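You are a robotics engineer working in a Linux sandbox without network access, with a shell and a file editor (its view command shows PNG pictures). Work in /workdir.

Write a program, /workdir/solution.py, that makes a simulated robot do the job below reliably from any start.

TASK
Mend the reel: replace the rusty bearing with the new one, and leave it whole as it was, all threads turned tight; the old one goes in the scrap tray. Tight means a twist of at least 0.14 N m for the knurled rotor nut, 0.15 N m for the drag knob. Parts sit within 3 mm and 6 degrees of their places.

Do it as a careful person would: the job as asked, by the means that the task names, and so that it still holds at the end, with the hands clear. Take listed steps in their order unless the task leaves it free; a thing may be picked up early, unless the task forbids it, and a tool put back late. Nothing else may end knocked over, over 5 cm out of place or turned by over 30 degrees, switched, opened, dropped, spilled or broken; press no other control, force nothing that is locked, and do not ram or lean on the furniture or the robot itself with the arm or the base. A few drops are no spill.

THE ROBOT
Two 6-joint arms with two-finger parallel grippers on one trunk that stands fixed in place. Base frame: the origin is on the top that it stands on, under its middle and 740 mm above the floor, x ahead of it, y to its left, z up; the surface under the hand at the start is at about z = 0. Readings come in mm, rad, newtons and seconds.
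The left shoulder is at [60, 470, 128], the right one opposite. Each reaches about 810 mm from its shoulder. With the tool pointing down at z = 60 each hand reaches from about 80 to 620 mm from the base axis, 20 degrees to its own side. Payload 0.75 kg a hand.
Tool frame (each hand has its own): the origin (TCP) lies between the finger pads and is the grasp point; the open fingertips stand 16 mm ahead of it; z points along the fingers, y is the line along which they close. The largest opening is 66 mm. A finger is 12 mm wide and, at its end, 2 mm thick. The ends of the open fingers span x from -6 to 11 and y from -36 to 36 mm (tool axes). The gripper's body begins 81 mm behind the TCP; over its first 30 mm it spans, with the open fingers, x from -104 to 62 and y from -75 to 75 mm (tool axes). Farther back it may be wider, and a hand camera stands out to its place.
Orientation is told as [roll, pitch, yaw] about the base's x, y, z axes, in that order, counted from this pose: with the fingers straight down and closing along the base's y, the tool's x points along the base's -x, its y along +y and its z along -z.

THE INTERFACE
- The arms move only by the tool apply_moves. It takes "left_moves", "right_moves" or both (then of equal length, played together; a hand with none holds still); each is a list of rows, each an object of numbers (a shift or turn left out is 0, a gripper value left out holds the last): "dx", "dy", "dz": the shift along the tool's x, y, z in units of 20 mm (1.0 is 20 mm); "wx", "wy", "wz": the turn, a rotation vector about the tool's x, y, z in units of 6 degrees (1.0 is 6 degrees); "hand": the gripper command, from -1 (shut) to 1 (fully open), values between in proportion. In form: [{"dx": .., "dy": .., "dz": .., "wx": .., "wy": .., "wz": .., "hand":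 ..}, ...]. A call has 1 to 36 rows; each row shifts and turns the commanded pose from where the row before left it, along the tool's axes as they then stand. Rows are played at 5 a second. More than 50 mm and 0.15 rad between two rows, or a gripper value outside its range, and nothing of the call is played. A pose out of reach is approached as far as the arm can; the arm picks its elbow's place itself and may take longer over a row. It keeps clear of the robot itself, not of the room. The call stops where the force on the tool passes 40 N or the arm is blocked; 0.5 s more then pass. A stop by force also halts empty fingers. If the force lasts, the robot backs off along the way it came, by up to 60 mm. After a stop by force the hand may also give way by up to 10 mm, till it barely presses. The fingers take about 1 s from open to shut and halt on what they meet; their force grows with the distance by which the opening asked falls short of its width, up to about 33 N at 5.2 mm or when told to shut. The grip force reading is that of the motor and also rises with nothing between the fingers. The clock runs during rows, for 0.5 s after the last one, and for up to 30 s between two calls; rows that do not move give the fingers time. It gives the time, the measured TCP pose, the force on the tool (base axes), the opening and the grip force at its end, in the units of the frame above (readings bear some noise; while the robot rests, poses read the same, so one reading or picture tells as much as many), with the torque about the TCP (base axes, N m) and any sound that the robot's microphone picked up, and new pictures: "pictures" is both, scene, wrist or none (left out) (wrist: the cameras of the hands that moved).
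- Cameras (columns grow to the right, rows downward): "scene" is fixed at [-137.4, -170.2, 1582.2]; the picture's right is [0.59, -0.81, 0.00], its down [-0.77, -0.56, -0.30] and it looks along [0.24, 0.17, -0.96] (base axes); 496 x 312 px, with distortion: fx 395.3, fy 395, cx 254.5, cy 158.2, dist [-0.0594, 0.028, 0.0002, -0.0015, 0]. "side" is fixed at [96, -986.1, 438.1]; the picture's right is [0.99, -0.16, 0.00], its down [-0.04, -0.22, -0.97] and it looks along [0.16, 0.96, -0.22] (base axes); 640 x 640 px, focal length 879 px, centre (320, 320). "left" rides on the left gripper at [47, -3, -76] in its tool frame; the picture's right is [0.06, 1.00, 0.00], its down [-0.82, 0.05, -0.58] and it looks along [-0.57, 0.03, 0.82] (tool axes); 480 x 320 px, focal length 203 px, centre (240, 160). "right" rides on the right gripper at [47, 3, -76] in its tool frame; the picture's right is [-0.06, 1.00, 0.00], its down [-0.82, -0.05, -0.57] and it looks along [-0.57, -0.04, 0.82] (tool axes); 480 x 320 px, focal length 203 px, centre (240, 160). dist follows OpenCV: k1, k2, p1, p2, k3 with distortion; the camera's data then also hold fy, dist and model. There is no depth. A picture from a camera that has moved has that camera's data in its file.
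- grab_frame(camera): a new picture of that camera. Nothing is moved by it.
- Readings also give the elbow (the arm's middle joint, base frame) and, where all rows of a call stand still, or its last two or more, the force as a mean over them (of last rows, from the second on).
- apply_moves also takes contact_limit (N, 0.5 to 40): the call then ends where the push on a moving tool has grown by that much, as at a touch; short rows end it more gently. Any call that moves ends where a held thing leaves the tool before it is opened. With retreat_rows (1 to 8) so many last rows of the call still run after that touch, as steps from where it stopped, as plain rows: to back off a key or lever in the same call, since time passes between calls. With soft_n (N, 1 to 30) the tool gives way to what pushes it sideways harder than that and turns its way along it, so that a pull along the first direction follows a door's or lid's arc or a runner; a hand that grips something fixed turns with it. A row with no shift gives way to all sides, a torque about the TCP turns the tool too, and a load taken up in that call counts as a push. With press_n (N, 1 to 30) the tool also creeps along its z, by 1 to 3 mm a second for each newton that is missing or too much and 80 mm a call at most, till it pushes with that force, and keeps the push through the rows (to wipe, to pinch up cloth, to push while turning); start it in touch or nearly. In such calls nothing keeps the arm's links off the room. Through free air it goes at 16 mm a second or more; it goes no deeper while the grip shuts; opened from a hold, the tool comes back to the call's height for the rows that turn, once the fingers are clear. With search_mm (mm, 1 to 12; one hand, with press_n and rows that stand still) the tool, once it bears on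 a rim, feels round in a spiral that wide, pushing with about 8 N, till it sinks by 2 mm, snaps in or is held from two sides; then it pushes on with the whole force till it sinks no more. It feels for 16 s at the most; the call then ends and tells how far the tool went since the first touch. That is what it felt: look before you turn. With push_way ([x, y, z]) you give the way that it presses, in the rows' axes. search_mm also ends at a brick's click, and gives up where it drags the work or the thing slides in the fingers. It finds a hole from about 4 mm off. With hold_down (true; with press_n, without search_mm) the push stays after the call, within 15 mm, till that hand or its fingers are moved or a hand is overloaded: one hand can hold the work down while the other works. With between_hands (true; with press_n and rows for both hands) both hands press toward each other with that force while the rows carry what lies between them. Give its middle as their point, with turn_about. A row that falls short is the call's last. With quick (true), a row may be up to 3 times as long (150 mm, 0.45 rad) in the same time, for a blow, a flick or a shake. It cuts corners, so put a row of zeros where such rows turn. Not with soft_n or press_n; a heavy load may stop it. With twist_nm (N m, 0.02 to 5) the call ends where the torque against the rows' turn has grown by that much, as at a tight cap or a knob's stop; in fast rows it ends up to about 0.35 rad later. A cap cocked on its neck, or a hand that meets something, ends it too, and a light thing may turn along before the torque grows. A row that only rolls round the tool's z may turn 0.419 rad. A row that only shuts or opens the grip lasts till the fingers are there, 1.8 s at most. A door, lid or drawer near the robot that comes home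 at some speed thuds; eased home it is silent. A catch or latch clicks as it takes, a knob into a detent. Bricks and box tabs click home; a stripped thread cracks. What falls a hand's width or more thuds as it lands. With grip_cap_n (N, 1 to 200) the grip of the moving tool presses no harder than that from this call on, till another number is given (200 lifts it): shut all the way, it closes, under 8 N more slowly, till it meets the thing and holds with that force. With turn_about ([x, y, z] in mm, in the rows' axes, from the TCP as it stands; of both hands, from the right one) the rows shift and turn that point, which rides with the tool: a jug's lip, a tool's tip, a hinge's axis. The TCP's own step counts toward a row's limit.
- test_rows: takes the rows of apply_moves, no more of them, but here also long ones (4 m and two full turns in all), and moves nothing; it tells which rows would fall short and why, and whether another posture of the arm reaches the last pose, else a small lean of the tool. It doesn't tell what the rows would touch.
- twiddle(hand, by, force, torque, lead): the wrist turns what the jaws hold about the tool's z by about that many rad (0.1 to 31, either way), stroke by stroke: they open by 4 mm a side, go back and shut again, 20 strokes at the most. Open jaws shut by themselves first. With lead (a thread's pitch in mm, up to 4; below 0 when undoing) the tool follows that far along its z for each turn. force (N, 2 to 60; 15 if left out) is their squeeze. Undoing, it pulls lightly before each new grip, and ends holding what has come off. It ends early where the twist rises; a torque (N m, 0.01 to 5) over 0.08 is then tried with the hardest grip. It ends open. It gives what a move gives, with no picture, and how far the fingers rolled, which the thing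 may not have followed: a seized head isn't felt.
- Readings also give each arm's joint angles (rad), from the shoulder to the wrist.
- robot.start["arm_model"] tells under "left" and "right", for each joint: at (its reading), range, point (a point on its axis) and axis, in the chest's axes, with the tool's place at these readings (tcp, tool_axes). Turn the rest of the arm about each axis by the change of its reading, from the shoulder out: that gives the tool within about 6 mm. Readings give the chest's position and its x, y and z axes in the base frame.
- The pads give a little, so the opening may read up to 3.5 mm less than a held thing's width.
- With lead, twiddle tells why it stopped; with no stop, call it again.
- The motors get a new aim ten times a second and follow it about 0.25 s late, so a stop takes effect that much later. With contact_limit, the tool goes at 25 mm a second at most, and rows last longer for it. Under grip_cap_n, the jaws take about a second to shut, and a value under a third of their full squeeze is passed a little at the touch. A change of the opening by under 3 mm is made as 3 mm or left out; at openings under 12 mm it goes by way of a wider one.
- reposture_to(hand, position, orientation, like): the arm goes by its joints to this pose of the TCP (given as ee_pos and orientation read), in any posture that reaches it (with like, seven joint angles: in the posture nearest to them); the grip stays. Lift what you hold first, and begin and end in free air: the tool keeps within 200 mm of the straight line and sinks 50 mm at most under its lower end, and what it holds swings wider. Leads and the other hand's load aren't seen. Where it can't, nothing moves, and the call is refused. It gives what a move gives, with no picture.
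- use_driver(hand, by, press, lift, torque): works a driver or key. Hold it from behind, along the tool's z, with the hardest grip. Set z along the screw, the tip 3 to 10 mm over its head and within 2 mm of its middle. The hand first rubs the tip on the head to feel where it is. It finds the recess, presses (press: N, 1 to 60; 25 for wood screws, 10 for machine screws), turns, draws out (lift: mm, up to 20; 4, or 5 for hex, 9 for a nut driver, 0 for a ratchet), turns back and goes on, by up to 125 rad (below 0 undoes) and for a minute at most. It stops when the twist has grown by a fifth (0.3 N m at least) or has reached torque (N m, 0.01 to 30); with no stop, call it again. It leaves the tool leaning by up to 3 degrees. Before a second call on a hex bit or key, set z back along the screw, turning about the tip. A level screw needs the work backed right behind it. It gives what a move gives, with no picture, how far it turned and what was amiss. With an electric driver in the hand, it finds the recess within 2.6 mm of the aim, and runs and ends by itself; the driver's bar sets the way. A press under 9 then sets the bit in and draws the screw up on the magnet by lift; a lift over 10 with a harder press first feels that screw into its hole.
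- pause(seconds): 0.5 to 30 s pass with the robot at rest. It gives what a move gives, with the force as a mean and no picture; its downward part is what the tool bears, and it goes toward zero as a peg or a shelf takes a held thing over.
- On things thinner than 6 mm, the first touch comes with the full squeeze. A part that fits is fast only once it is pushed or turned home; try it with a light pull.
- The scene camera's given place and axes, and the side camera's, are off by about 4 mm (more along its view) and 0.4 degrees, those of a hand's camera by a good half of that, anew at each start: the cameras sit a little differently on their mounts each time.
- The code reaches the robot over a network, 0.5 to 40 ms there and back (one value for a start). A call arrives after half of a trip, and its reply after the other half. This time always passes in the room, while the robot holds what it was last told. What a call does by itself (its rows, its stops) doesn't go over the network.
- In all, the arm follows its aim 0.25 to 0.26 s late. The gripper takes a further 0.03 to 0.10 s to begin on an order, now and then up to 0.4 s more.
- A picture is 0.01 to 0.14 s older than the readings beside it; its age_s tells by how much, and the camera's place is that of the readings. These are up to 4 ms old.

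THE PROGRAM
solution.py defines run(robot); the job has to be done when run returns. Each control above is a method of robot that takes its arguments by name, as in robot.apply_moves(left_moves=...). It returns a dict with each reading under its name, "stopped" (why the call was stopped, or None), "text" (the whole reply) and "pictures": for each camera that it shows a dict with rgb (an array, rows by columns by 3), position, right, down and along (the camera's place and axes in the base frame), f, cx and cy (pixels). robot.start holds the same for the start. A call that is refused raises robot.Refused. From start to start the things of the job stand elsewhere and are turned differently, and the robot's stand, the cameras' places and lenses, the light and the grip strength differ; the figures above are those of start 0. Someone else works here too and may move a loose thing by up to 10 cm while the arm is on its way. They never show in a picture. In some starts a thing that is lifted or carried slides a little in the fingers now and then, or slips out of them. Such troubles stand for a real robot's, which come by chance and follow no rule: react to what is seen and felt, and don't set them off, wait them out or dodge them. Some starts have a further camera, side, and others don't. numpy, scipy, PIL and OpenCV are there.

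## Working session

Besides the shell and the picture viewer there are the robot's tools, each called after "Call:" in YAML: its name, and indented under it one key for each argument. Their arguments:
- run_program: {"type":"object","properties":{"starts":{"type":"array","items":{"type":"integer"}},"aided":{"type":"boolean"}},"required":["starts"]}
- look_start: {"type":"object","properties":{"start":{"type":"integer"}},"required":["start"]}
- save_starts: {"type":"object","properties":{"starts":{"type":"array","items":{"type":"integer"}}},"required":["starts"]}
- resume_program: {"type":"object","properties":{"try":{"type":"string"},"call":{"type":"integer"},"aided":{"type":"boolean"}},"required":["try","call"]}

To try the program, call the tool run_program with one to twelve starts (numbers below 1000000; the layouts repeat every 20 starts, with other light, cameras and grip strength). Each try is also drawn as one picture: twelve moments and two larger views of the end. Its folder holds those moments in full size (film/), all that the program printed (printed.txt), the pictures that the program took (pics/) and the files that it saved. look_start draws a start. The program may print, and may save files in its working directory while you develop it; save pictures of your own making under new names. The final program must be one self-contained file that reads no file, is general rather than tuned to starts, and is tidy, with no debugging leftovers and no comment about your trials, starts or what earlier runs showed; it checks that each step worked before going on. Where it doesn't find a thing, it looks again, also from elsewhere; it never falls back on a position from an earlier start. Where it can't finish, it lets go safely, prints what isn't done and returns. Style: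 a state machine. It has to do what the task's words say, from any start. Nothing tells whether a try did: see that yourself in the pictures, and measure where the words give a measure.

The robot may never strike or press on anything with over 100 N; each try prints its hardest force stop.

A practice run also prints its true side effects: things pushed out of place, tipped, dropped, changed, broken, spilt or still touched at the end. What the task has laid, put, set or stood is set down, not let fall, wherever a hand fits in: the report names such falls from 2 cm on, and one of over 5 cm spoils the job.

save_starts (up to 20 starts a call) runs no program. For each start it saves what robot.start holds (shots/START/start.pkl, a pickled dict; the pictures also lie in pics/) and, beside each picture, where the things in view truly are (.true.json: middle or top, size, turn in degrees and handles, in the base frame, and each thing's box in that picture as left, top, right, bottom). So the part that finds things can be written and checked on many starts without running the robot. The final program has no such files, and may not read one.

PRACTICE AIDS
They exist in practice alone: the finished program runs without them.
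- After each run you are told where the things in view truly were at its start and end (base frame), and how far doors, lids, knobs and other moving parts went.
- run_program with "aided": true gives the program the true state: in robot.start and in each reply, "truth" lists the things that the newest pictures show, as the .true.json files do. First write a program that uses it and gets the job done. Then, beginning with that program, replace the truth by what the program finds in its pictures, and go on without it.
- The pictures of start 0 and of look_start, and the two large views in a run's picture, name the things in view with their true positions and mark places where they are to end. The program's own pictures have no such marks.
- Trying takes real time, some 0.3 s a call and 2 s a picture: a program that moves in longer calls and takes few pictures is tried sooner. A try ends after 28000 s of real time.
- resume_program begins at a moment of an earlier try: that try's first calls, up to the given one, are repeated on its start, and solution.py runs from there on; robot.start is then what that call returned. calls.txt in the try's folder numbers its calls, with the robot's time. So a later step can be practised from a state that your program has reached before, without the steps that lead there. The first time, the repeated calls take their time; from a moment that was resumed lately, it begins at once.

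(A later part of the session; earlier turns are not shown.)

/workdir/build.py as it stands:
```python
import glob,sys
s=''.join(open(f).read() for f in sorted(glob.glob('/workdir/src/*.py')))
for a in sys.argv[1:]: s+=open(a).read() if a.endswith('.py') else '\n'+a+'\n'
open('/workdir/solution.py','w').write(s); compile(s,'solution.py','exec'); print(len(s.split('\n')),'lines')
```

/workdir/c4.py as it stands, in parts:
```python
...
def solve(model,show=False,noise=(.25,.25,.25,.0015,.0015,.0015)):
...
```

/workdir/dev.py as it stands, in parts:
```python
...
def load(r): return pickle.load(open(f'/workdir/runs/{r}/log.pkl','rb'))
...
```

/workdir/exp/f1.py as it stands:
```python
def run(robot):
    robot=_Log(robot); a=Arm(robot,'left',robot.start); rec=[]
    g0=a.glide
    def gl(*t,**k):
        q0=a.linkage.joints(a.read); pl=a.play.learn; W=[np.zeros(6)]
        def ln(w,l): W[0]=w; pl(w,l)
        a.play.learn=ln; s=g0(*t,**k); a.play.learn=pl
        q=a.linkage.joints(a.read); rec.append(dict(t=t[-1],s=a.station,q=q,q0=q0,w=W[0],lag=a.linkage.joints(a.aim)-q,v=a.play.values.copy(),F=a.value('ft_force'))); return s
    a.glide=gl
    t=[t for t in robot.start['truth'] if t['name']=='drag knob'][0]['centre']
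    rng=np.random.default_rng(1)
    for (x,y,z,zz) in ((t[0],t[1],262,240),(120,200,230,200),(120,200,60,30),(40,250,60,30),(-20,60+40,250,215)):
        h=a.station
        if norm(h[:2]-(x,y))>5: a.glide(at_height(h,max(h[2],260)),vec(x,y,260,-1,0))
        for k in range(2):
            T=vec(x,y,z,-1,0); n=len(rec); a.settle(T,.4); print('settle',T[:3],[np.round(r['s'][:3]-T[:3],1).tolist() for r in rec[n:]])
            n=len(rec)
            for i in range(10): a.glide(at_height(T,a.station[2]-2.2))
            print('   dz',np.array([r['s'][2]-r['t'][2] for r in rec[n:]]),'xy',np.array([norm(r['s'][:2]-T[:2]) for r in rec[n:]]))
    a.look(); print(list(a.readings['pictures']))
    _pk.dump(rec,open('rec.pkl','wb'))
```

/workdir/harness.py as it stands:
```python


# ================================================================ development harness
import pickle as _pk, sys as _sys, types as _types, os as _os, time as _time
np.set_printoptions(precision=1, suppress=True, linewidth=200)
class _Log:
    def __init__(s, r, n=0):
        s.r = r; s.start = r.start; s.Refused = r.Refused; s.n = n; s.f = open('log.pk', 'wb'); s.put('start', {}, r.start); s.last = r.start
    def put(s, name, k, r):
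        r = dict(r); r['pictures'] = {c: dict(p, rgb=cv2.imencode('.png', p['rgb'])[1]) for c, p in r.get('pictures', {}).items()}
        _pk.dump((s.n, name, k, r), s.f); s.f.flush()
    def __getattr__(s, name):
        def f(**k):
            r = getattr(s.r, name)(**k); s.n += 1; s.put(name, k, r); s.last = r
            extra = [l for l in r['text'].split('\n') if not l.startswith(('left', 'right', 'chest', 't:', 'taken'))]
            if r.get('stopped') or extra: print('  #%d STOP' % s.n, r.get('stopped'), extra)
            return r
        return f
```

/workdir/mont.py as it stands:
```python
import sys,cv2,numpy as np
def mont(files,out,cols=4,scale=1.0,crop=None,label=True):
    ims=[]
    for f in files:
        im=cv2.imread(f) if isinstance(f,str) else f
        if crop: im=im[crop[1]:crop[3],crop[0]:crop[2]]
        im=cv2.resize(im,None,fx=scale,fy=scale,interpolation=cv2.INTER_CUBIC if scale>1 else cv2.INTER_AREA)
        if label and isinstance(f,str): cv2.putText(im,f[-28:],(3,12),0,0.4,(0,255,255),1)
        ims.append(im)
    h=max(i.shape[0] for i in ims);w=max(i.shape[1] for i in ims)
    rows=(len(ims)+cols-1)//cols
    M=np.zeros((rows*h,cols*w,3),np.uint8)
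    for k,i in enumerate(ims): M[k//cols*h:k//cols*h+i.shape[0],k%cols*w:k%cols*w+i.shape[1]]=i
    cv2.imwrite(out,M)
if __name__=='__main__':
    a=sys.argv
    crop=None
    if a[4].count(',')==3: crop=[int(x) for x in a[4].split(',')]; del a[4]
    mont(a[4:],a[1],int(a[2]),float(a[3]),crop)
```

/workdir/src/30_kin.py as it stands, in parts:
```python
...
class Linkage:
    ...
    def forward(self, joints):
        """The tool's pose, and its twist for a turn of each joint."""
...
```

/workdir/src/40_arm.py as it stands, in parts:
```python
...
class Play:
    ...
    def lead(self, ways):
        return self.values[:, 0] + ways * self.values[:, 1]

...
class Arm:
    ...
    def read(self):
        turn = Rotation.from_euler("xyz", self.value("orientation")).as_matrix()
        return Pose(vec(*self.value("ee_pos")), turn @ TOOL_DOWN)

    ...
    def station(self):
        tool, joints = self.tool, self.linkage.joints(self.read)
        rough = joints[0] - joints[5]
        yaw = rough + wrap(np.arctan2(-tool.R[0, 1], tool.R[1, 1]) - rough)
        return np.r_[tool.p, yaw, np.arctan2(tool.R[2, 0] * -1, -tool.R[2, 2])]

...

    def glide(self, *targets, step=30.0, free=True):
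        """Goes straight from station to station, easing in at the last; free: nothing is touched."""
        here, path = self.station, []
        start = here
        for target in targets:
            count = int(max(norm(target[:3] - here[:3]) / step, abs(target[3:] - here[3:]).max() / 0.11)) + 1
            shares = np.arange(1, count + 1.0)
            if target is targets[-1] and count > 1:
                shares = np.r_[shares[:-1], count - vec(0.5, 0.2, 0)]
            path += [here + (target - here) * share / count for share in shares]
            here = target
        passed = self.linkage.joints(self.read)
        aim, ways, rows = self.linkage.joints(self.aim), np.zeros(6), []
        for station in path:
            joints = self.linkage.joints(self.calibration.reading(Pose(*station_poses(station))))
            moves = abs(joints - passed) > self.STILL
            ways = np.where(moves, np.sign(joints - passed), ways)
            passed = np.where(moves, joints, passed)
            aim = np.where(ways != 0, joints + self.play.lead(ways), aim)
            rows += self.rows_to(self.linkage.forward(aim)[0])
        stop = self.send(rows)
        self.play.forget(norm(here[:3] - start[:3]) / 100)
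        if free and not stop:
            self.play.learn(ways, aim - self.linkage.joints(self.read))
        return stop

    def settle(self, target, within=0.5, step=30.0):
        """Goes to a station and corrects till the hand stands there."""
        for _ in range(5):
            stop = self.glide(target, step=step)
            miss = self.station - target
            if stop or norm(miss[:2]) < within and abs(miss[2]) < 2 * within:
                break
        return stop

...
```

```bash
cd /workdir; cat > t0.py <<'E'
from dev import *
np.set_printoptions(precision=1)
R=pickle.load(open('runs/011_start0/rec.pkl','rb'))
for r in R[:32]+R[58:85]: print(r['t'][:3],(r['s']-r['t'])[:3],np.int32(r['w']),'dq',np.int32(np.rint((r['q']-r['q0'])*1e3)),'lag',np.int32(np.rint(r['lag']*1e3)),r['F'])
E
python t0.py
```

```text
[300. 100. 260.] [ 0.3  0.8 -1.1] [ 1  1  1  1 -1  1] dq [  44  105  218    2 -333 1047] lag [ 2 10 -1  0  1  1] [1.1, -2.3, 3.0]
[300. 100. 262.] [0.4 1.  0. ] [ 0  1 -1  0  1  0] dq [  0   2 -14   0  12   0] lag [  1  13 -17   0   8   0] [-4.7, 6.5, -4.2]
[300. 100. 262.] [0.4 0.3 0.9] [-1  1 -1  0  0  0] dq [-1  0 -3  0 -1 -2] lag [ -3  14 -18   0   9   2] [-3.7, 6.6, -4.1]
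[300. 100. 262.] [ 0.3 -0.2  0.9] [0 1 0 0 0 0] dq [-1  2 -4  0  2  1] lag [ -2  13 -14   0   7   1] [-1.9, 4.6, -3.3]
[300. 100. 262.] [-0.1  0.5 -0.4] [0 0 1 0 0 0] dq [0 0 5 0 0 0] lag [-2 13 -3  0  7  1] [1.4, -2.3, 2.1]
[300. 100. 262.] [-0.5  0.2  0.6] [ 0  0 -1  0  0  0] dq [-1  1 -5  0  4  1] lag [ -1  12 -15   0   3   0] [-2.8, 6.8, -4.8]
[300.  100.  260.4] [0.1 0.3 0.7] [ 1 -1  1  0 -1  0] dq [  0  -4  11   2 -11   2] lag [  3 -21  -2  -2  -1  -2] [4.0, -7.2, 3.6]
[300.  100.  258.9] [0.5 0.  0.2] [ 1  0  1 -1 -1 -1] dq [  2  -2   9  -4 -10  -5] lag [  2 -19  -4  -2   2  -6] [4.6, -6.3, 4.3]
[300.  100.  256.9] [ 0.2 -1.1  0.7] [-1  0  1  0 -1  0] dq [-2 -1  6  0 -8 -5] lag [ -2 -18  -1  -2   4  -1] [4.8, -5.2, 3.7]
[300.  100.  255.4] [ 0.2 -0.6  1.9] [1 0 1 0 0 0] dq [ 3  0  2 -5  1  2] lag [  0 -18   4   3   3  -3] [3.9, -5.3, 2.9]
[300.  100.  255.1] [0.  0.1 0.6] [-1  0  1  1  0  0] dq [0 0 6 1 0 0] lag [ -4 -18   2   5   4  -3] [3.9, -5.9, 3.7]
[300.  100.  253.5] [0.  0.2 1.6] [-1  0  1  1 -1  0] dq [ 0 -1  3  0 -2  0] lag [ -5 -17   7   6  -6  -3] [3.5, -5.2, 3.8]
[300.  100.  252.9] [-0.5 -0.1  0.1] [-1  0  1  1 -1  0] dq [-3  0  7  4 -5 -1] lag [ -3 -17   4   3  -4  -2] [3.8, -6.0, 4.2]
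[300.  100.  250.8] [-0.5  0.2  0.6] [ 1 -1  1  0 -1  0] dq [-2 -1  8  5 -5 -1] lag [  5 -22   6  -2  -7  -1] [3.4, -6.2, 3.1]
[300.  100.  249.2] [ 0.   0.4 -1.7] [ 1 -1  1 -1 -1  0] dq [  3  -4  19  -3 -17  -1] lag [  3 -20  -5  -4   4   0] [4.6, -7.0, 3.9]
[300.  100.  245.3] [-0.8  0.   0.8] [ 0  0  1  0 -1  1] dq [ 0 -2  8 -4 -7  1] lag [  3 -18   2   0  -4   6] [4.3, -5.8, 3.5]
[300. 100. 262.] [ 0.3 -0.2 -1.7] [ 0  1 -1  0  1  0] dq [  1  13 -67   2  53   6] lag [  2  15 -24  -2  16   0] [-3.4, 5.0, -3.7]
[300. 100. 262.] [ 0.3 -0.6  0.1] [ 0  1 -1  0  1  0] dq [  0   3 -11   0   8   0] lag [  3  13 -19  -2  11   0] [-3.3, 7.3, -4.1]
[300. 100. 262.] [-0.1  0.2 -1.9] [0 0 1 0 0 0] dq [0 5 0 0 7 0] lag [ 2  9  3 -2  3  0] [-1.6, 2.3, 0.2]
[300. 100. 262.] [-0.2 -0.7 -1.8] [ 0 -1  1  0 -1  0] dq [ 0  1 -1 -3 -2 -1] lag [  2 -27   5   1  -5   1] [3.1, -3.8, 1.7]
[300. 100. 262.] [ 1.  -1.2 -1.4] [ 0 -1  1  1 -1  0] dq [ 1 -1  0  1 -6  1] lag [  1 -30   6   5   0  -1] [2.6, -5.0, 1.8]
[300.  100.  258.4] [-0.4 -0.2  1.8] [-1 -1  1  0 -1  0] dq [-1 -7 12  0 -5  0] lag [ -3 -29  12   5  -9   0] [4.2, -6.5, 4.3]
[300. 100. 258.] [-1.1  0.2  0.7] [ 0 -1  1  0 -1  0] dq [ -2  -6  14   2 -10   1] lag [ -1 -24   2   3  -1  -1] [5.5, -7.1, 3.5]
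[300.  100.  256.5] [-0.1 -0.1 -2.3] [ 1  1  1  0 -1  0] dq [ 2  5  9  0 -7 -1] lag [ 3 12  0  3  1  1] [0.7, 0.1, 2.1]
[300. 100. 252.] [ 0.3  0.  -0.9] [ 0 -1  1  0 -1  0] dq [  0  -2  13   2 -11   0] lag [  3 -30   5   1  -4   0] [3.4, -5.1, 1.3]
[300.  100.  248.9] [0.2 0.8 1.2] [ 0 -1  1  0 -1  0] dq [  0  -7  14   1 -11   1] lag [  3 -27   6   0  -5   0] [3.3, -7.5, 3.9]
[300.  100.  247.9] [-0.4  0.5  0.4] [ 0  0  1 -1 -1  0] dq [  0  -3  11  -3 -10  -1] lag [  3 -23   0  -2   0   0] [4.5, -6.3, 3.8]
[300.  100.  246.1] [ 0.8 -0.9 -1.6] [ 0  1  1  0 -1  0] dq [ 1  8  1  0 -5  1] lag [ 2  7  6 -2 -1  0] [-0.6, 2.3, -0.8]
[300.  100.  242.3] [ 1.  -0.7  0.3] [ 0 -1  1  0 -1  0] dq [ 1 -1  9  0 -7  1] lag [  2 -35  15  -2  -8  -1] [4.9, -6.0, 3.1]
[300.  100.  240.4] [-0.5 -0.2  2. ] [-1 -1  1  0 -1  0] dq [  0 -12  19  -4 -16  -1] lag [ -4 -27   6   2   0   0] [3.3, -6.3, 3.4]
[300.  100.  240.2] [-0.2 -0.7  0.1] [0 1 0 1 0 0] dq [-3  5  0  7  0  0] lag [-1  8  7  0  0  0] [-1.0, 0.3, 1.3]
[120. 200. 260.] [-1.3  3.4  4.5] [-1 -1  1 -1 -1 -1] dq [-358 -586  621    0  -52 -365] lag [ 1 -7  1 -5  0  2] [2.3, -3.6, 2.5]
[120. 200.  60.] [1.  0.2 1.4] [ 0  1 -1  0  0  0] dq [ 1  1 -1  4  4  0] lag [  5  20 -17 -10   7   6] [-1.1, 3.9, 0.2]
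[120. 200.  60.] [ 0.  -0.6  0.5] [-1  1  0 -1  0  0] dq [-1  8 -6 -6  5  3] lag [  2  15 -11  -4   2   4] [-1.2, 3.3, -0.7]
[120.  200.   58.3] [0.3 0.  0.7] [ 0  0  1  0 -1  0] dq [ 0  0  6  2 -9  1] lag [ 2 15  3 -7 -5  3] [-0.8, -1.2, 2.2]
[120.  200.   56.8] [0.3 0.  0.2] [ 0  1  1  0 -1  0] dq [ 0  4  3  0 -8  0] lag [ 2 16  4 -7 -4  3] [0.3, -0.6, 2.2]
[120.  200.   54.8] [ 0.2 -0.1  0.4] [ 0  1  1  0 -1  0] dq [ 0  4  3  0 -7  0] lag [ 3 16  5 -7 -5  3] [-1.0, -1.1, 2.8]
[120. 200.  53.] [0.3 0.  0.7] [ 0  1  1  0 -1  0] dq [ 1  4  1 -1 -4  1] lag [ 2 16  7 -6 -9  2] [0.3, -1.4, 2.0]
[120.  200.   51.5] [ 0.4 -0.4 -0.2] [-1  1  1  0 -1  0] dq [  0   6   4   1 -11  -1] lag [ 2 13  7 -7 -4  3] [1.2, -0.5, 3.1]
[120.  200.   49.1] [0.1 0.8 0. ] [ 0  1  1  0 -1  0] dq [ 0  2  7  0 -8 -2] lag [ 2 16  4 -6 -5  4] [1.2, -1.7, 2.8]
[120.  200.   46.9] [ 0.2  0.4 -0.2] [-1  1  1  0 -1  0] dq [-1  7  2  1 -9  1] lag [ 2 14  5 -8 -5  4] [-0.1, -0.8, 2.2]
[120.  200.   44.5] [0.1 0.2 0. ] [ 0  1  1  0 -1  0] dq [ 0  7  1 -1 -6  1] lag [ 2 13  7 -7 -9  3] [-0.1, -1.6, 2.7]
[120.  200.   42.3] [0.6 0.4 0.4] [ 0  1  1  0 -1  0] dq [ 2  4  3  0 -7  0] lag [  1  13   8  -7 -10   3] [0.1, -1.3, 2.3]
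[120.  200.   40.5] [0.4 0.2 0.1] [-1  1  1  0 -1  0] dq [ -1   4   4   1 -10  -2] lag [ 2 13  8 -8 -8  5] [0.2, -1.2, 2.2]
[120. 200.  60.] [ 0.6 -0.5  1. ] [-1 -1 -1  0  1  0] dq [  1 -47 -31  -1  73   1] lag [  1 -15 -13  -7   6   4] [-1.3, 0.5, -2.9]
[120. 200.  60.] [-0.3  1.9  1.1] [-1  0  1  0  0  0] dq [ 1 -7  8 -3  1  2] lag [ 0 -8  2 -4  6  2] [1.5, -5.1, -1.0]
[120. 200.  60.] [0.5 0.7 0.7] [-1  1 -1  0  0  0] dq [ 0  8 -8  3  4 -2] lag [  0  14 -12  -7   1   3] [-0.5, 3.7, -0.7]
[120. 200.  60.] [ 0.6 -0.7  0.4] [-1  0  1  0 -1  0] dq [-1  0  1  1 -9 -3] lag [ 1 14  5 -8 -3  6] [1.2, -0.2, 2.6]
[120. 200.  60.] [ 0.6 -0.6  0.1] [0 0 0 0 0 0] dq [ 0  0  1  0 -1  0] lag [ 1 14  5 -8 -2  6] [0.8, -0.6, 2.7]
[120.  200.   57.9] [ 0.4  0.2 -0.2] [ 0  1  1  0 -1  0] dq [  1   1   9  -1 -13   0] lag [ 0 18 -1 -7  4  6] [0.4, -0.2, 2.8]
[120.  200.   55.5] [ 0.3  1.  -1.3] [-1  1 -1  0  0  0] dq [-1 14 -1  1  2  0] lag [  1  12 -14  -8   2   7] [0.1, 4.6, 0.2]
[120. 200.  52.] [ 0.6 -0.7  0. ] [ 0  1  1  0 -1  0] dq [  1   3   6  -2 -21   2] lag [ 0 15  2 -6  2  4] [0.6, -1.4, 2.2]
[120.  200.   49.8] [ 0.1  0.8 -0.5] [-1  1  1  0  0  0] dq [ 0  6  5 -1 -3 -1] lag [ 0 15  0 -5  5  5] [-1.2, -1.4, 3.0]
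[120.  200.   47.1] [ 0.3 -0.7 -0.2] [-1  1  1  0 -1  0] dq [ -2   6   3   3 -16  -4] lag [ 2 15  1 -8  2  9] [0.4, -1.7, 2.9]
[120.  200.   44.7] [ 0.5 -0.6  0.8] [ 1  1  1  0 -1  0] dq [ 1  3  2  0 -5  1] lag [ 5 17  2 -8 -1  8] [0.7, -0.9, 2.5]
[120.  200.   43.3] [ 0.5 -0.5 -0.3] [ 0  1  1  0 -1  0] dq [  0   6   4   0 -10  -2] lag [ 5 16  0 -8  3 10] [-0.3, -1.6, 1.9]
[120.  200.   40.8] [ 1.3 -0.1  0.2] [ 0  1  1  0 -1  1] dq [ 3  6  1  1 -4  3] lag [ 3 16  2 -9 -2  7] [0.2, 0.2, 2.6]
[120.  200.   38.8] [ 1.2 -0.8  0. ] [-1  1  1 -1 -1  0] dq [  0   6   2  -2 -10   2] lag [-2 15  3 -7  0  5] [0.2, -0.9, 3.6]
[120.  200.   36.6] [ 0.5 -1.1  0.7] [-1  1  1  0 -1  0] dq [-3  4  2  0 -6 -5] lag [ 0 15  5 -7 -2  9] [0.4, -0.4, 2.1]
```

```bash
cd /workdir; python - <<'E'
s=open('src/40_arm.py').read()
s=s.replace('''    def glide(self, *targets, step=30.0, free=True):
        """Goes straight from station to station, easing in at the last; free: nothing is touched."""''','''    def glide(self, *targets, step=30.0, free=True, slack=0.0):
        """Goes straight from station to station, easing in at the last.

        free: nothing is touched. The wrist, which moves in jerks, stays still while it is off by less than slack.
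        """''')
s=s.replace('''            moves = abs(joints - passed) > self.STILL
''','''            off = joints[3:] - passed[3:]
            if abs(off).max() < slack:
                levers = self.linkage.forward(joints)[1][:3]
                joints = np.r_[joints[:3] + np.linalg.solve(levers[:, :3], levers[:, 3:] @ off), passed[3:]]
                aim[3:] = (joints + self.play.lead(0))[3:]
            moves = abs(joints - passed) > self.STILL
''')
s=s.replace('''        for _ in range(5):
            stop = self.glide(target, step=step)''','''        for attempt in range(5):
            stop = self.glide(target, step=step, slack=0.02 * bool(attempt))''')
open('src/40_arm.py','w').write(s)
s=open('exp/f1.py').read()
s=s.replace("a.station[2]-2.2))","a.station[2]-2.2),slack=.025)")
open('exp/f1.py','w').write(s)
E
python build.py harness.py exp/f1.py
```

```text
621 lines
```

Call:
run_program:
  starts: [0]
  aided: true

```text
start 0: the program ran to its end; ended at 125 s after 150 calls; force stops 0; side effects: none; picture: runs/012_start0/film.png
truly, at the start (base frame, mm): new bearing middle [173.0, -117.0, 8.0], turned -44.0 degrees; reel rotor middle [300.0, 84.0, 120.0], turned -90.0 degrees; loaded spool middle [300.0, 100.0, 149.0], turned -90.0 degrees; drag pack middle [300.0, 100.0, 178.0], turned -90.0 degrees; drag knob middle [300.0, 100.0, 198.0], turned -90.0 degrees; scrap tray inside top [369.0, -74.0, 4.0], turned 19.0 degrees; scrap tray middle [369.0, -74.0, 15.0], turned 19.0 degrees
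truly, at the end (base frame, mm): new bearing middle [173.0, -117.0, 8.0], turned -44.0 degrees; reel rotor middle [300.0, 84.0, 120.0], turned -90.0 degrees; loaded spool middle [300.0, 100.0, 149.0], turned -90.0 degrees; drag pack middle [300.0, 100.0, 178.0], turned -90.0 degrees; drag knob middle [300.0, 100.0, 198.0], turned -90.0 degrees; scrap tray inside top [369.0, -74.0, 4.0], turned 19.0 degrees
settle [300. 100. 262.] [[0.0, 1.4, -0.4], [-0.3, -0.4, -0.2], [-0.2, -0.6, -0.1], [0.4, 0.4, -1.5], [-0.7, 0.9, 1.4]]
   dz [ 2.3  1.4 -1.6 -1.2 -0.5 -2.3  1.   0.2 -1.5 -1. ] xy [0.6 0.2 0.6 0.4 0.4 1.8 0.2 1.1 0.3 0.5]
settle [300. 100. 262.] [[-0.4, -1.9, -3.5], [1.3, -1.4, 0.4], [0.0, -0.5, 1.4], [-0.1, -0.8, 0.7], [-0.1, -0.9, 0.2]]
   dz [ 1.9  2.2  0.1  0.1  0.3 -0.   0.9  1.7  0.4 -0.6] xy [0.7 0.6 0.4 0.2 0.4 0.8 1.1 0.9 0.2 0.6]
settle [120. 200. 230.] [[0.6, -0.5, -0.2], [0.8, 0.3, -0.2], [0.5, 1.0, 0.6], [0.2, -0.7, 1.2], [0.7, -0.7, -0.9]]
   dz [-0.4 -0.7  0.3  0.  -0.9  0.2  0.6 -0.1  0.5 -1. ] xy [1.1 0.9 0.6 0.8 0.4 0.1 1.3 1.2 1.1 0.9]
settle [120. 200. 230.] [[1.4, 0.9, 1.3], [0.9, 0.3, 2.4], [0.7, -0.6, 0.0], [-0.2, -0.1, 0.2]]
   dz [ 0.4  0.7  0.6 -1.2  0.4 -1.   0.6 -0.  -0.8 -0.4] xy [0.9 0.1 0.9 0.8 0.9 0.3 0.7 1.1 0.3 0.2]
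settle [120. 200.  60.] [[0.9, 0.2, -1.5], [0.2, 0.0, -0.7]]
   dz [ 1.1  0.1  0.4  0.8 -0.6  0.   0.5 -1.  -0.3  0.7] xy [1.4 1.  0.9 1.6 1.9 0.9 0.4 1.9 0.5 0.6]
settle [120. 200.  60.] [[1.1, -0.1, -0.1], [0.8, -1.5, 1.9], [0.4, -0.6, -0.6], [-0.2, 1.8, -1.4], [0.0, 1.3, -0.9]]
   dz [-0.3  0.3  0.5 -0.2  0.   0.   0.7  0.5 -1.1 -0.1] xy [0.5 0.8 0.6 0.8 0.7 0.9 1.1 0.3 1.2 0.4]
settle [ 40. 250.  60.] [[1.5, -2.2, 0.4], [1.3, -0.6, -0.2], [1.0, -0.3, -0.2], [0.5, -0.2, -0.1], [0.5, 0.0, -0.1]]
   dz [-0.1 -0.3 -0.3 -0.1 -0.6 -0.7 -0.7 -1.9 -0.3 -0.9] xy [0.7 0.7 0.8 0.8 1.6 0.3 0.6 2.2 0.1 1.1]
settle [ 40. 250.  60.] [[0.7, -2.0, -0.4], [0.9, 0.6, 0.9], [0.9, 0.1, 0.6], [0.3, 0.2, -0.4]]
   dz [-0.2  0.1  1.   0.2  0.6  0.1  0.3 -1.4 -0.1  0.2] xy [1.4 0.7 0.4 0.8 0.4 0.7 0.4 2.3 0.4 0.5]
settle [-20. 100. 250.] [[-1.4, -0.3, -1.1], [-0.2, 1.7, -2.5], [0.6, -0.2, 2.0], [0.3, 1.5, -1.7], [-0.6, 1.0, -3.5]]
   dz [ 2.  -1.9  0.7 -0.5 -0.3 -0.7  0.  -0.5 -0.3  2.4] xy [0.9 0.6 0.5 1.2 0.9 0.7 0.6 0.2 1.6 0.3]
settle [-20. 100. 250.] [[0.5, 0.2, -0.9], [-1.2, -0.5, -0.4], [-0.5, 1.7, 0.5], [-0.2, 0.4, 0.4], [-0.7, -2.0, -1.0]]
   dz [ 0.   0.1  0.7 -0.3  0.8  0.6  0.   1.2 -2.7  0.4] xy [0.3 0.6 0.4 1.2 1.4 0.4 0.8 0.7 1.6 0.3]
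['left']
```

```bash
cd /workdir; sed -i 's/011_start0/012_start0/; s/R\[:32\]+R\[58:85\]/R[:28]+R[56:68]/' t0.py; python t0.py
```

```text
[300. 100. 260.] [0.1 1.5 1.1] [ 1  1  1  1 -1  1] dq [  45  104  212    2 -326 1045] lag [ 1 11  6  0 -6  2] [0.6, -1.7, 2.9]
[300. 100. 262.] [ 0.   1.4 -0.4] [-1  1 -1  0  1  0] dq [ 0  5 -9  0  9  5] lag [ -4  12 -14   0   3  -2] [-3.1, 5.7, -3.4]
[300. 100. 262.] [-0.3 -0.4 -0.2] [-1  1 -1  0  0  0] dq [-4  3 -6  2 -1 -1] lag [ -1  11 -14  -3   1   1] [-2.2, 3.9, -2.7]
[300. 100. 262.] [-0.2 -0.6 -0.1] [1 0 0 0 0 0] dq [ 0 -1  1  0 -2  0] lag [  3  12 -15   0   2  -1] [-3.2, 4.4, -2.1]
[300. 100. 262.] [ 0.4  0.4 -1.5] [1 0 1 0 0 0] dq [ 2 -2  8  0 -4  0] lag [ 1 14  0 -1  4 -1] [0.7, -1.0, 3.0]
[300. 100. 262.] [-0.7  0.9  1.4] [-1 -1 -1  0  0  0] dq [-2 -8  1  1 -1  0] lag [ -2 -17 -18  -1   1  -1] [2.1, -0.9, -1.2]
[300.  100.  261.2] [-0.3  0.5  2.3] [ 0  1 -1  0  0  0] dq [-1  1 -1  2 -1  0] lag [ -1  17 -16  -3   1   0] [-2.4, 4.7, -3.8]
[300.  100.  261.3] [-0.2  0.   1.4] [0 1 0 0 0 0] dq [ 0  2  0  0 -1  0] lag [ -1  17 -16   0   1   0] [-1.6, 3.5, -1.7]
[300.  100.  260.5] [ 0.  -0.6 -1.6] [0 1 1 0 0 0] dq [ 0  7  3  0 -1  0] lag [ 0 12  2 -1  1  0] [0.3, -1.6, 2.4]
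[300.  100.  256.7] [ 0.2 -0.4 -1.2] [1 1 1 0 0 0] dq [ 1  3  6  0 -2  1] lag [ 2 12  1 -1  2 -1] [0.0, -0.6, 1.7]
[300.  100.  253.3] [-0.3  0.3 -0.5] [0 1 1 0 0 0] dq [ 0 -1 11  0 -4  0] lag [ 2 16 -4 -1  4  0] [1.4, -1.9, 2.7]
[300.  100.  250.6] [ 1.3 -1.2 -2.3] [ 1 -1  1 -1 -1 -1] dq [  3  -3  20  -3 -27  -3] lag [  3 -28   9  -6 -10  -6] [4.4, -7.1, 3.3]
[300.  100.  246.1] [-0.2  0.1  1. ] [-1 -1  1  0  0  0] dq [-1 -7 15  0 -6 -1] lag [ -2 -20  -2  -1   5   0] [4.3, -7.0, 2.5]
[300.  100.  244.9] [-1.  -0.4  0.2] [0 1 1 0 0 0] dq [-2  3  3  0  0 -2] lag [ 0 15  0 -1  0  1] [0.7, -1.0, 2.9]
[300.  100.  242.9] [ 0.1 -0.3 -1.5] [ 1 -1  1 -1 -1  0] dq [  4 -15  34  -4 -38   1] lag [  2 -19  -8  -4   4   0] [5.3, -6.9, 2.9]
[300.  100.  239.2] [ 0.3 -0.4 -1. ] [0 1 1 0 0 0] dq [ 1  3  6 -2 -4  0] lag [ 1 14 -4  1  5 -1] [0.9, -1.8, 3.4]
[300. 100. 262.] [-0.4 -1.9 -3.5] [-1  1 -1  0  1  0] dq [ -4  18 -96   2  78  -3] lag [  1  11 -24  -1  14   2] [-4.2, 5.5, -4.4]
[300. 100. 262.] [ 1.3 -1.4  0.4] [ 1 -1  0  0  0  0] dq [ 5 -4 -7 -3 -1  2] lag [  0 -26 -17   2   3  -3] [0.2, -1.9, -1.7]
[300. 100. 262.] [ 0.  -0.5  1.4] [-1 -1  1  0  0  0] dq [-2 -8  8  1 -4 -1] lag [  0 -23  -3  -2   6  -1] [3.8, -6.4, 4.0]
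[300. 100. 262.] [-0.1 -0.8  0.7] [0 0 1 0 0 0] dq [-1  0  2  0 -2 -1] lag [  0 -23  -1  -1   5  -1] [3.4, -7.8, 4.1]
[300. 100. 262.] [-0.1 -0.9  0.2] [1 0 1 0 0 0] dq [ 0  0  2  0 -2  0] lag [  3 -23   0  -1   4  -1] [4.1, -6.7, 3.9]
[300. 100. 260.] [-0.1 -0.7  1.9] [1 0 1 0 0 0] dq [-1 -2  4  2 -3 -3] lag [  4 -21   1  -3   5   2] [2.9, -2.8, 0.5]
[300.  100.  259.7] [ 0.  -0.6  2.2] [1 0 1 0 0 0] dq [ 0 -1  1  0 -1 -2] lag [  3 -20   3  -1   4   0] [2.2, -4.2, 2.9]
[300.  100.  259.7] [-0.4 -0.1  0.1] [1 0 1 0 0 0] dq [ 0  0  6  0 -1  0] lag [  4 -20  -1  -1   3  -1] [4.6, -5.8, 4.0]
[300.  100.  257.6] [-0.1 -0.2  0.1] [1 1 1 0 0 0] dq [ 0  3  3  0 -2 -2] lag [ 3 13 -1 -1  4  0] [-0.5, 0.7, 0.1]
[300.  100.  255.5] [ 0.  -0.4  0.3] [0 1 1 0 0 0] dq [ 0  3  2  0 -1  0] lag [ 3 13  0 -1  3 -1] [-0.2, -2.2, 3.2]
[300.  100.  253.6] [ 0.3 -0.7 -0. ] [0 1 1 0 0 0] dq [ 0  5  0  0  1 -3] lag [ 3 10  4 -1  1  2] [-0.6, 1.3, 0.7]
[300.  100.  251.4] [ 0.8 -0.8  0.9] [0 0 1 0 0 0] dq [ 1  1  3  0 -3  1] lag [ 2  8  4 -1  5 -2] [1.4, -1.6, 3.0]
[120.  200.  217.9] [ 0.   0.3 -1. ] [1 1 1 0 0 0] dq [ 1  7  5  3  0 -6] lag [ 8 17  2 -8  2 10] [0.8, -0.3, 2.7]
[120.  200.  214.7] [-0.6  0.3  0.6] [ 1 -1  1 -1 -1  1] dq [  3 -17  20  -6 -29  10] lag [  9 -12   4 -10  -5  13] [0.8, -3.6, 2.5]
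[120.  200.  213.1] [ 0.9  0.7 -0. ] [1 1 0 0 0 0] dq [5 5 2 1 0 5] lag [ 4 20  2 -7  1  1] [0.6, 0.1, 1.8]
[120.  200.  210.9] [ 0.2  0.2 -0.8] [-1  1  0  0  0  0] dq [-3  8  2  1 -1  1] lag [ 0 18 -1 -6  2  5] [0.7, 0.7, 2.1]
[120.  200.  207.9] [ 0.   0.2 -0.4] [-1  1  1  0  0  0] dq [-1  6  3  0 -1  2] lag [ 1 18  2 -5  2  3] [-0.1, 0.0, 2.6]
[120. 200.  60.] [ 0.9  0.2 -1.5] [-1  1  1  1 -1 -1] dq [   5  165  365   -2 -551   -1] lag [-2 12  5 -3 -3 -1] [0.6, -1.0, 3.3]
[120. 200.  60.] [ 0.2  0.  -0.7] [-1 -1  0  0  0  0] dq [-4 -4  1  3 -1 -5] lag [  0 -18   4  -9   2  10] [0.9, -3.7, -0.6]
[120.  200.   57.1] [ 0.6 -1.3  1.1] [ 0  1 -1  0  0  0] dq [-2  9 -6  4  1 -4] lag [  3  12 -10 -10   0   9] [-1.2, 4.1, -0.2]
[120. 200.  56.] [ 0.3 -1.   0.1] [-1  1  1  0  0  0] dq [-3  7  0  4 -1 -5] lag [ 2 10  7 -9  2 10] [1.1, 0.9, 1.8]
[120.  200.   53.9] [-0.3  0.8  0.4] [0 1 0 0 0 0] dq [-1  2  6  0 -2 -1] lag [ 2 16  1 -6  3  6] [0.2, -0.3, 1.8]
[120.  200.   52.1] [1.6 0.  0.8] [ 1 -1  1 -1 -1  1] dq [  9  -5  12  -5 -26  12] lag [  4 -16   8 -17  -5  11] [0.3, -4.8, -0.2]
[120.  200.   50.7] [-0.2  1.9 -0.6] [-1  1  0  0  0  0] dq [-6  5  6  2 -2 -1] lag [  1  17   2 -10   3   6] [0.5, 0.4, 0.8]
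```

```bash
cd /workdir; ls; ls src exp runs; wc -l src/*
```

```text
a1.py
a2.py
a3.py
a4.py
a5.py
a6.py
build.py
c1.py
c2.py
c3.py
c4.py
c5.py
c6.py
dev.py
dump.py
exp
harness.py
kin.py
lg.py
mont.py
pics
runs
sheet.py
shots
solution.py
src
start0
t0.py
v
vis.py
exp:
b0.py
b1.py
b2.py
base.py
e1.py
e2.py
e3.py
e4.py
e5.py
e6.py
e7.py
e8.py
e9.py
f1.py

runs:
002_start0
003_start0
003_start11
003_start9
004_start0
005_start0
006_start0
007_start0
008_start0
009_start0
010_start0
010_start11
010_start12
010_start13
010_start19
010_start36
011_start0
011_start12
012_start0

src:
00_head.py
10_view.py
20_hand.py
30_kin.py
35_cal.py
40_arm.py
   82 src/00_head.py
  207 src/10_view.py
   21 src/20_hand.py
   52 src/30_kin.py
   65 src/35_cal.py
  154 src/40_arm.py
  581 total
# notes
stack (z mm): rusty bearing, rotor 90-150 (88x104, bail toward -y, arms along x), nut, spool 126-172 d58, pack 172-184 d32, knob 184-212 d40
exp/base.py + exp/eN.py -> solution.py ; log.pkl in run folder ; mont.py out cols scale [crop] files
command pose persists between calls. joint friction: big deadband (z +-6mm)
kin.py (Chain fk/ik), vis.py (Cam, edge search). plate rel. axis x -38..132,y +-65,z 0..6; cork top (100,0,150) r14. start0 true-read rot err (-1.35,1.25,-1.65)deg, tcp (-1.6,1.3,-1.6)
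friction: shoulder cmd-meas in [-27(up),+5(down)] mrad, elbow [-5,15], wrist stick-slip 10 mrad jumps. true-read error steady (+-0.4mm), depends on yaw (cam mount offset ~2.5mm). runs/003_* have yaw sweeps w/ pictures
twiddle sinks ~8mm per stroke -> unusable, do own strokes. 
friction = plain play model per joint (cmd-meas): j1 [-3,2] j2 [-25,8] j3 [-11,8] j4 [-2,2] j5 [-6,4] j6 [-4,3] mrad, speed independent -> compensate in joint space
exp/b1.py: class A joint-space controller works (0.6mm). knob pitch 1mm, >4 turns; grip cap 15 -> 13N, slips at ~17N pull; Fz reading +-4.5 friction, pull shows -12..-20. roll friction lag ~13mrad
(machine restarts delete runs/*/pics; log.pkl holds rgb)
run 007_start0 (exp/e6.py): knob,pack,spool off and parked ok (knob free after ~6 turns, 8 strokes of 300deg). nut z119-155 d28
run 008_start0 (resume, exp/e7.py): nut (pitch 1, 7 turns), rotor off (grip cup yaw 0, TCP z 117). rusty bearing z95-111. parking 122mm from axis -> body hit rotor. 
shaft: brass sleeve d~11.5 to z~158, steel d~5 to z~194; palm seems to touch shaft tip at TCP z~117
```

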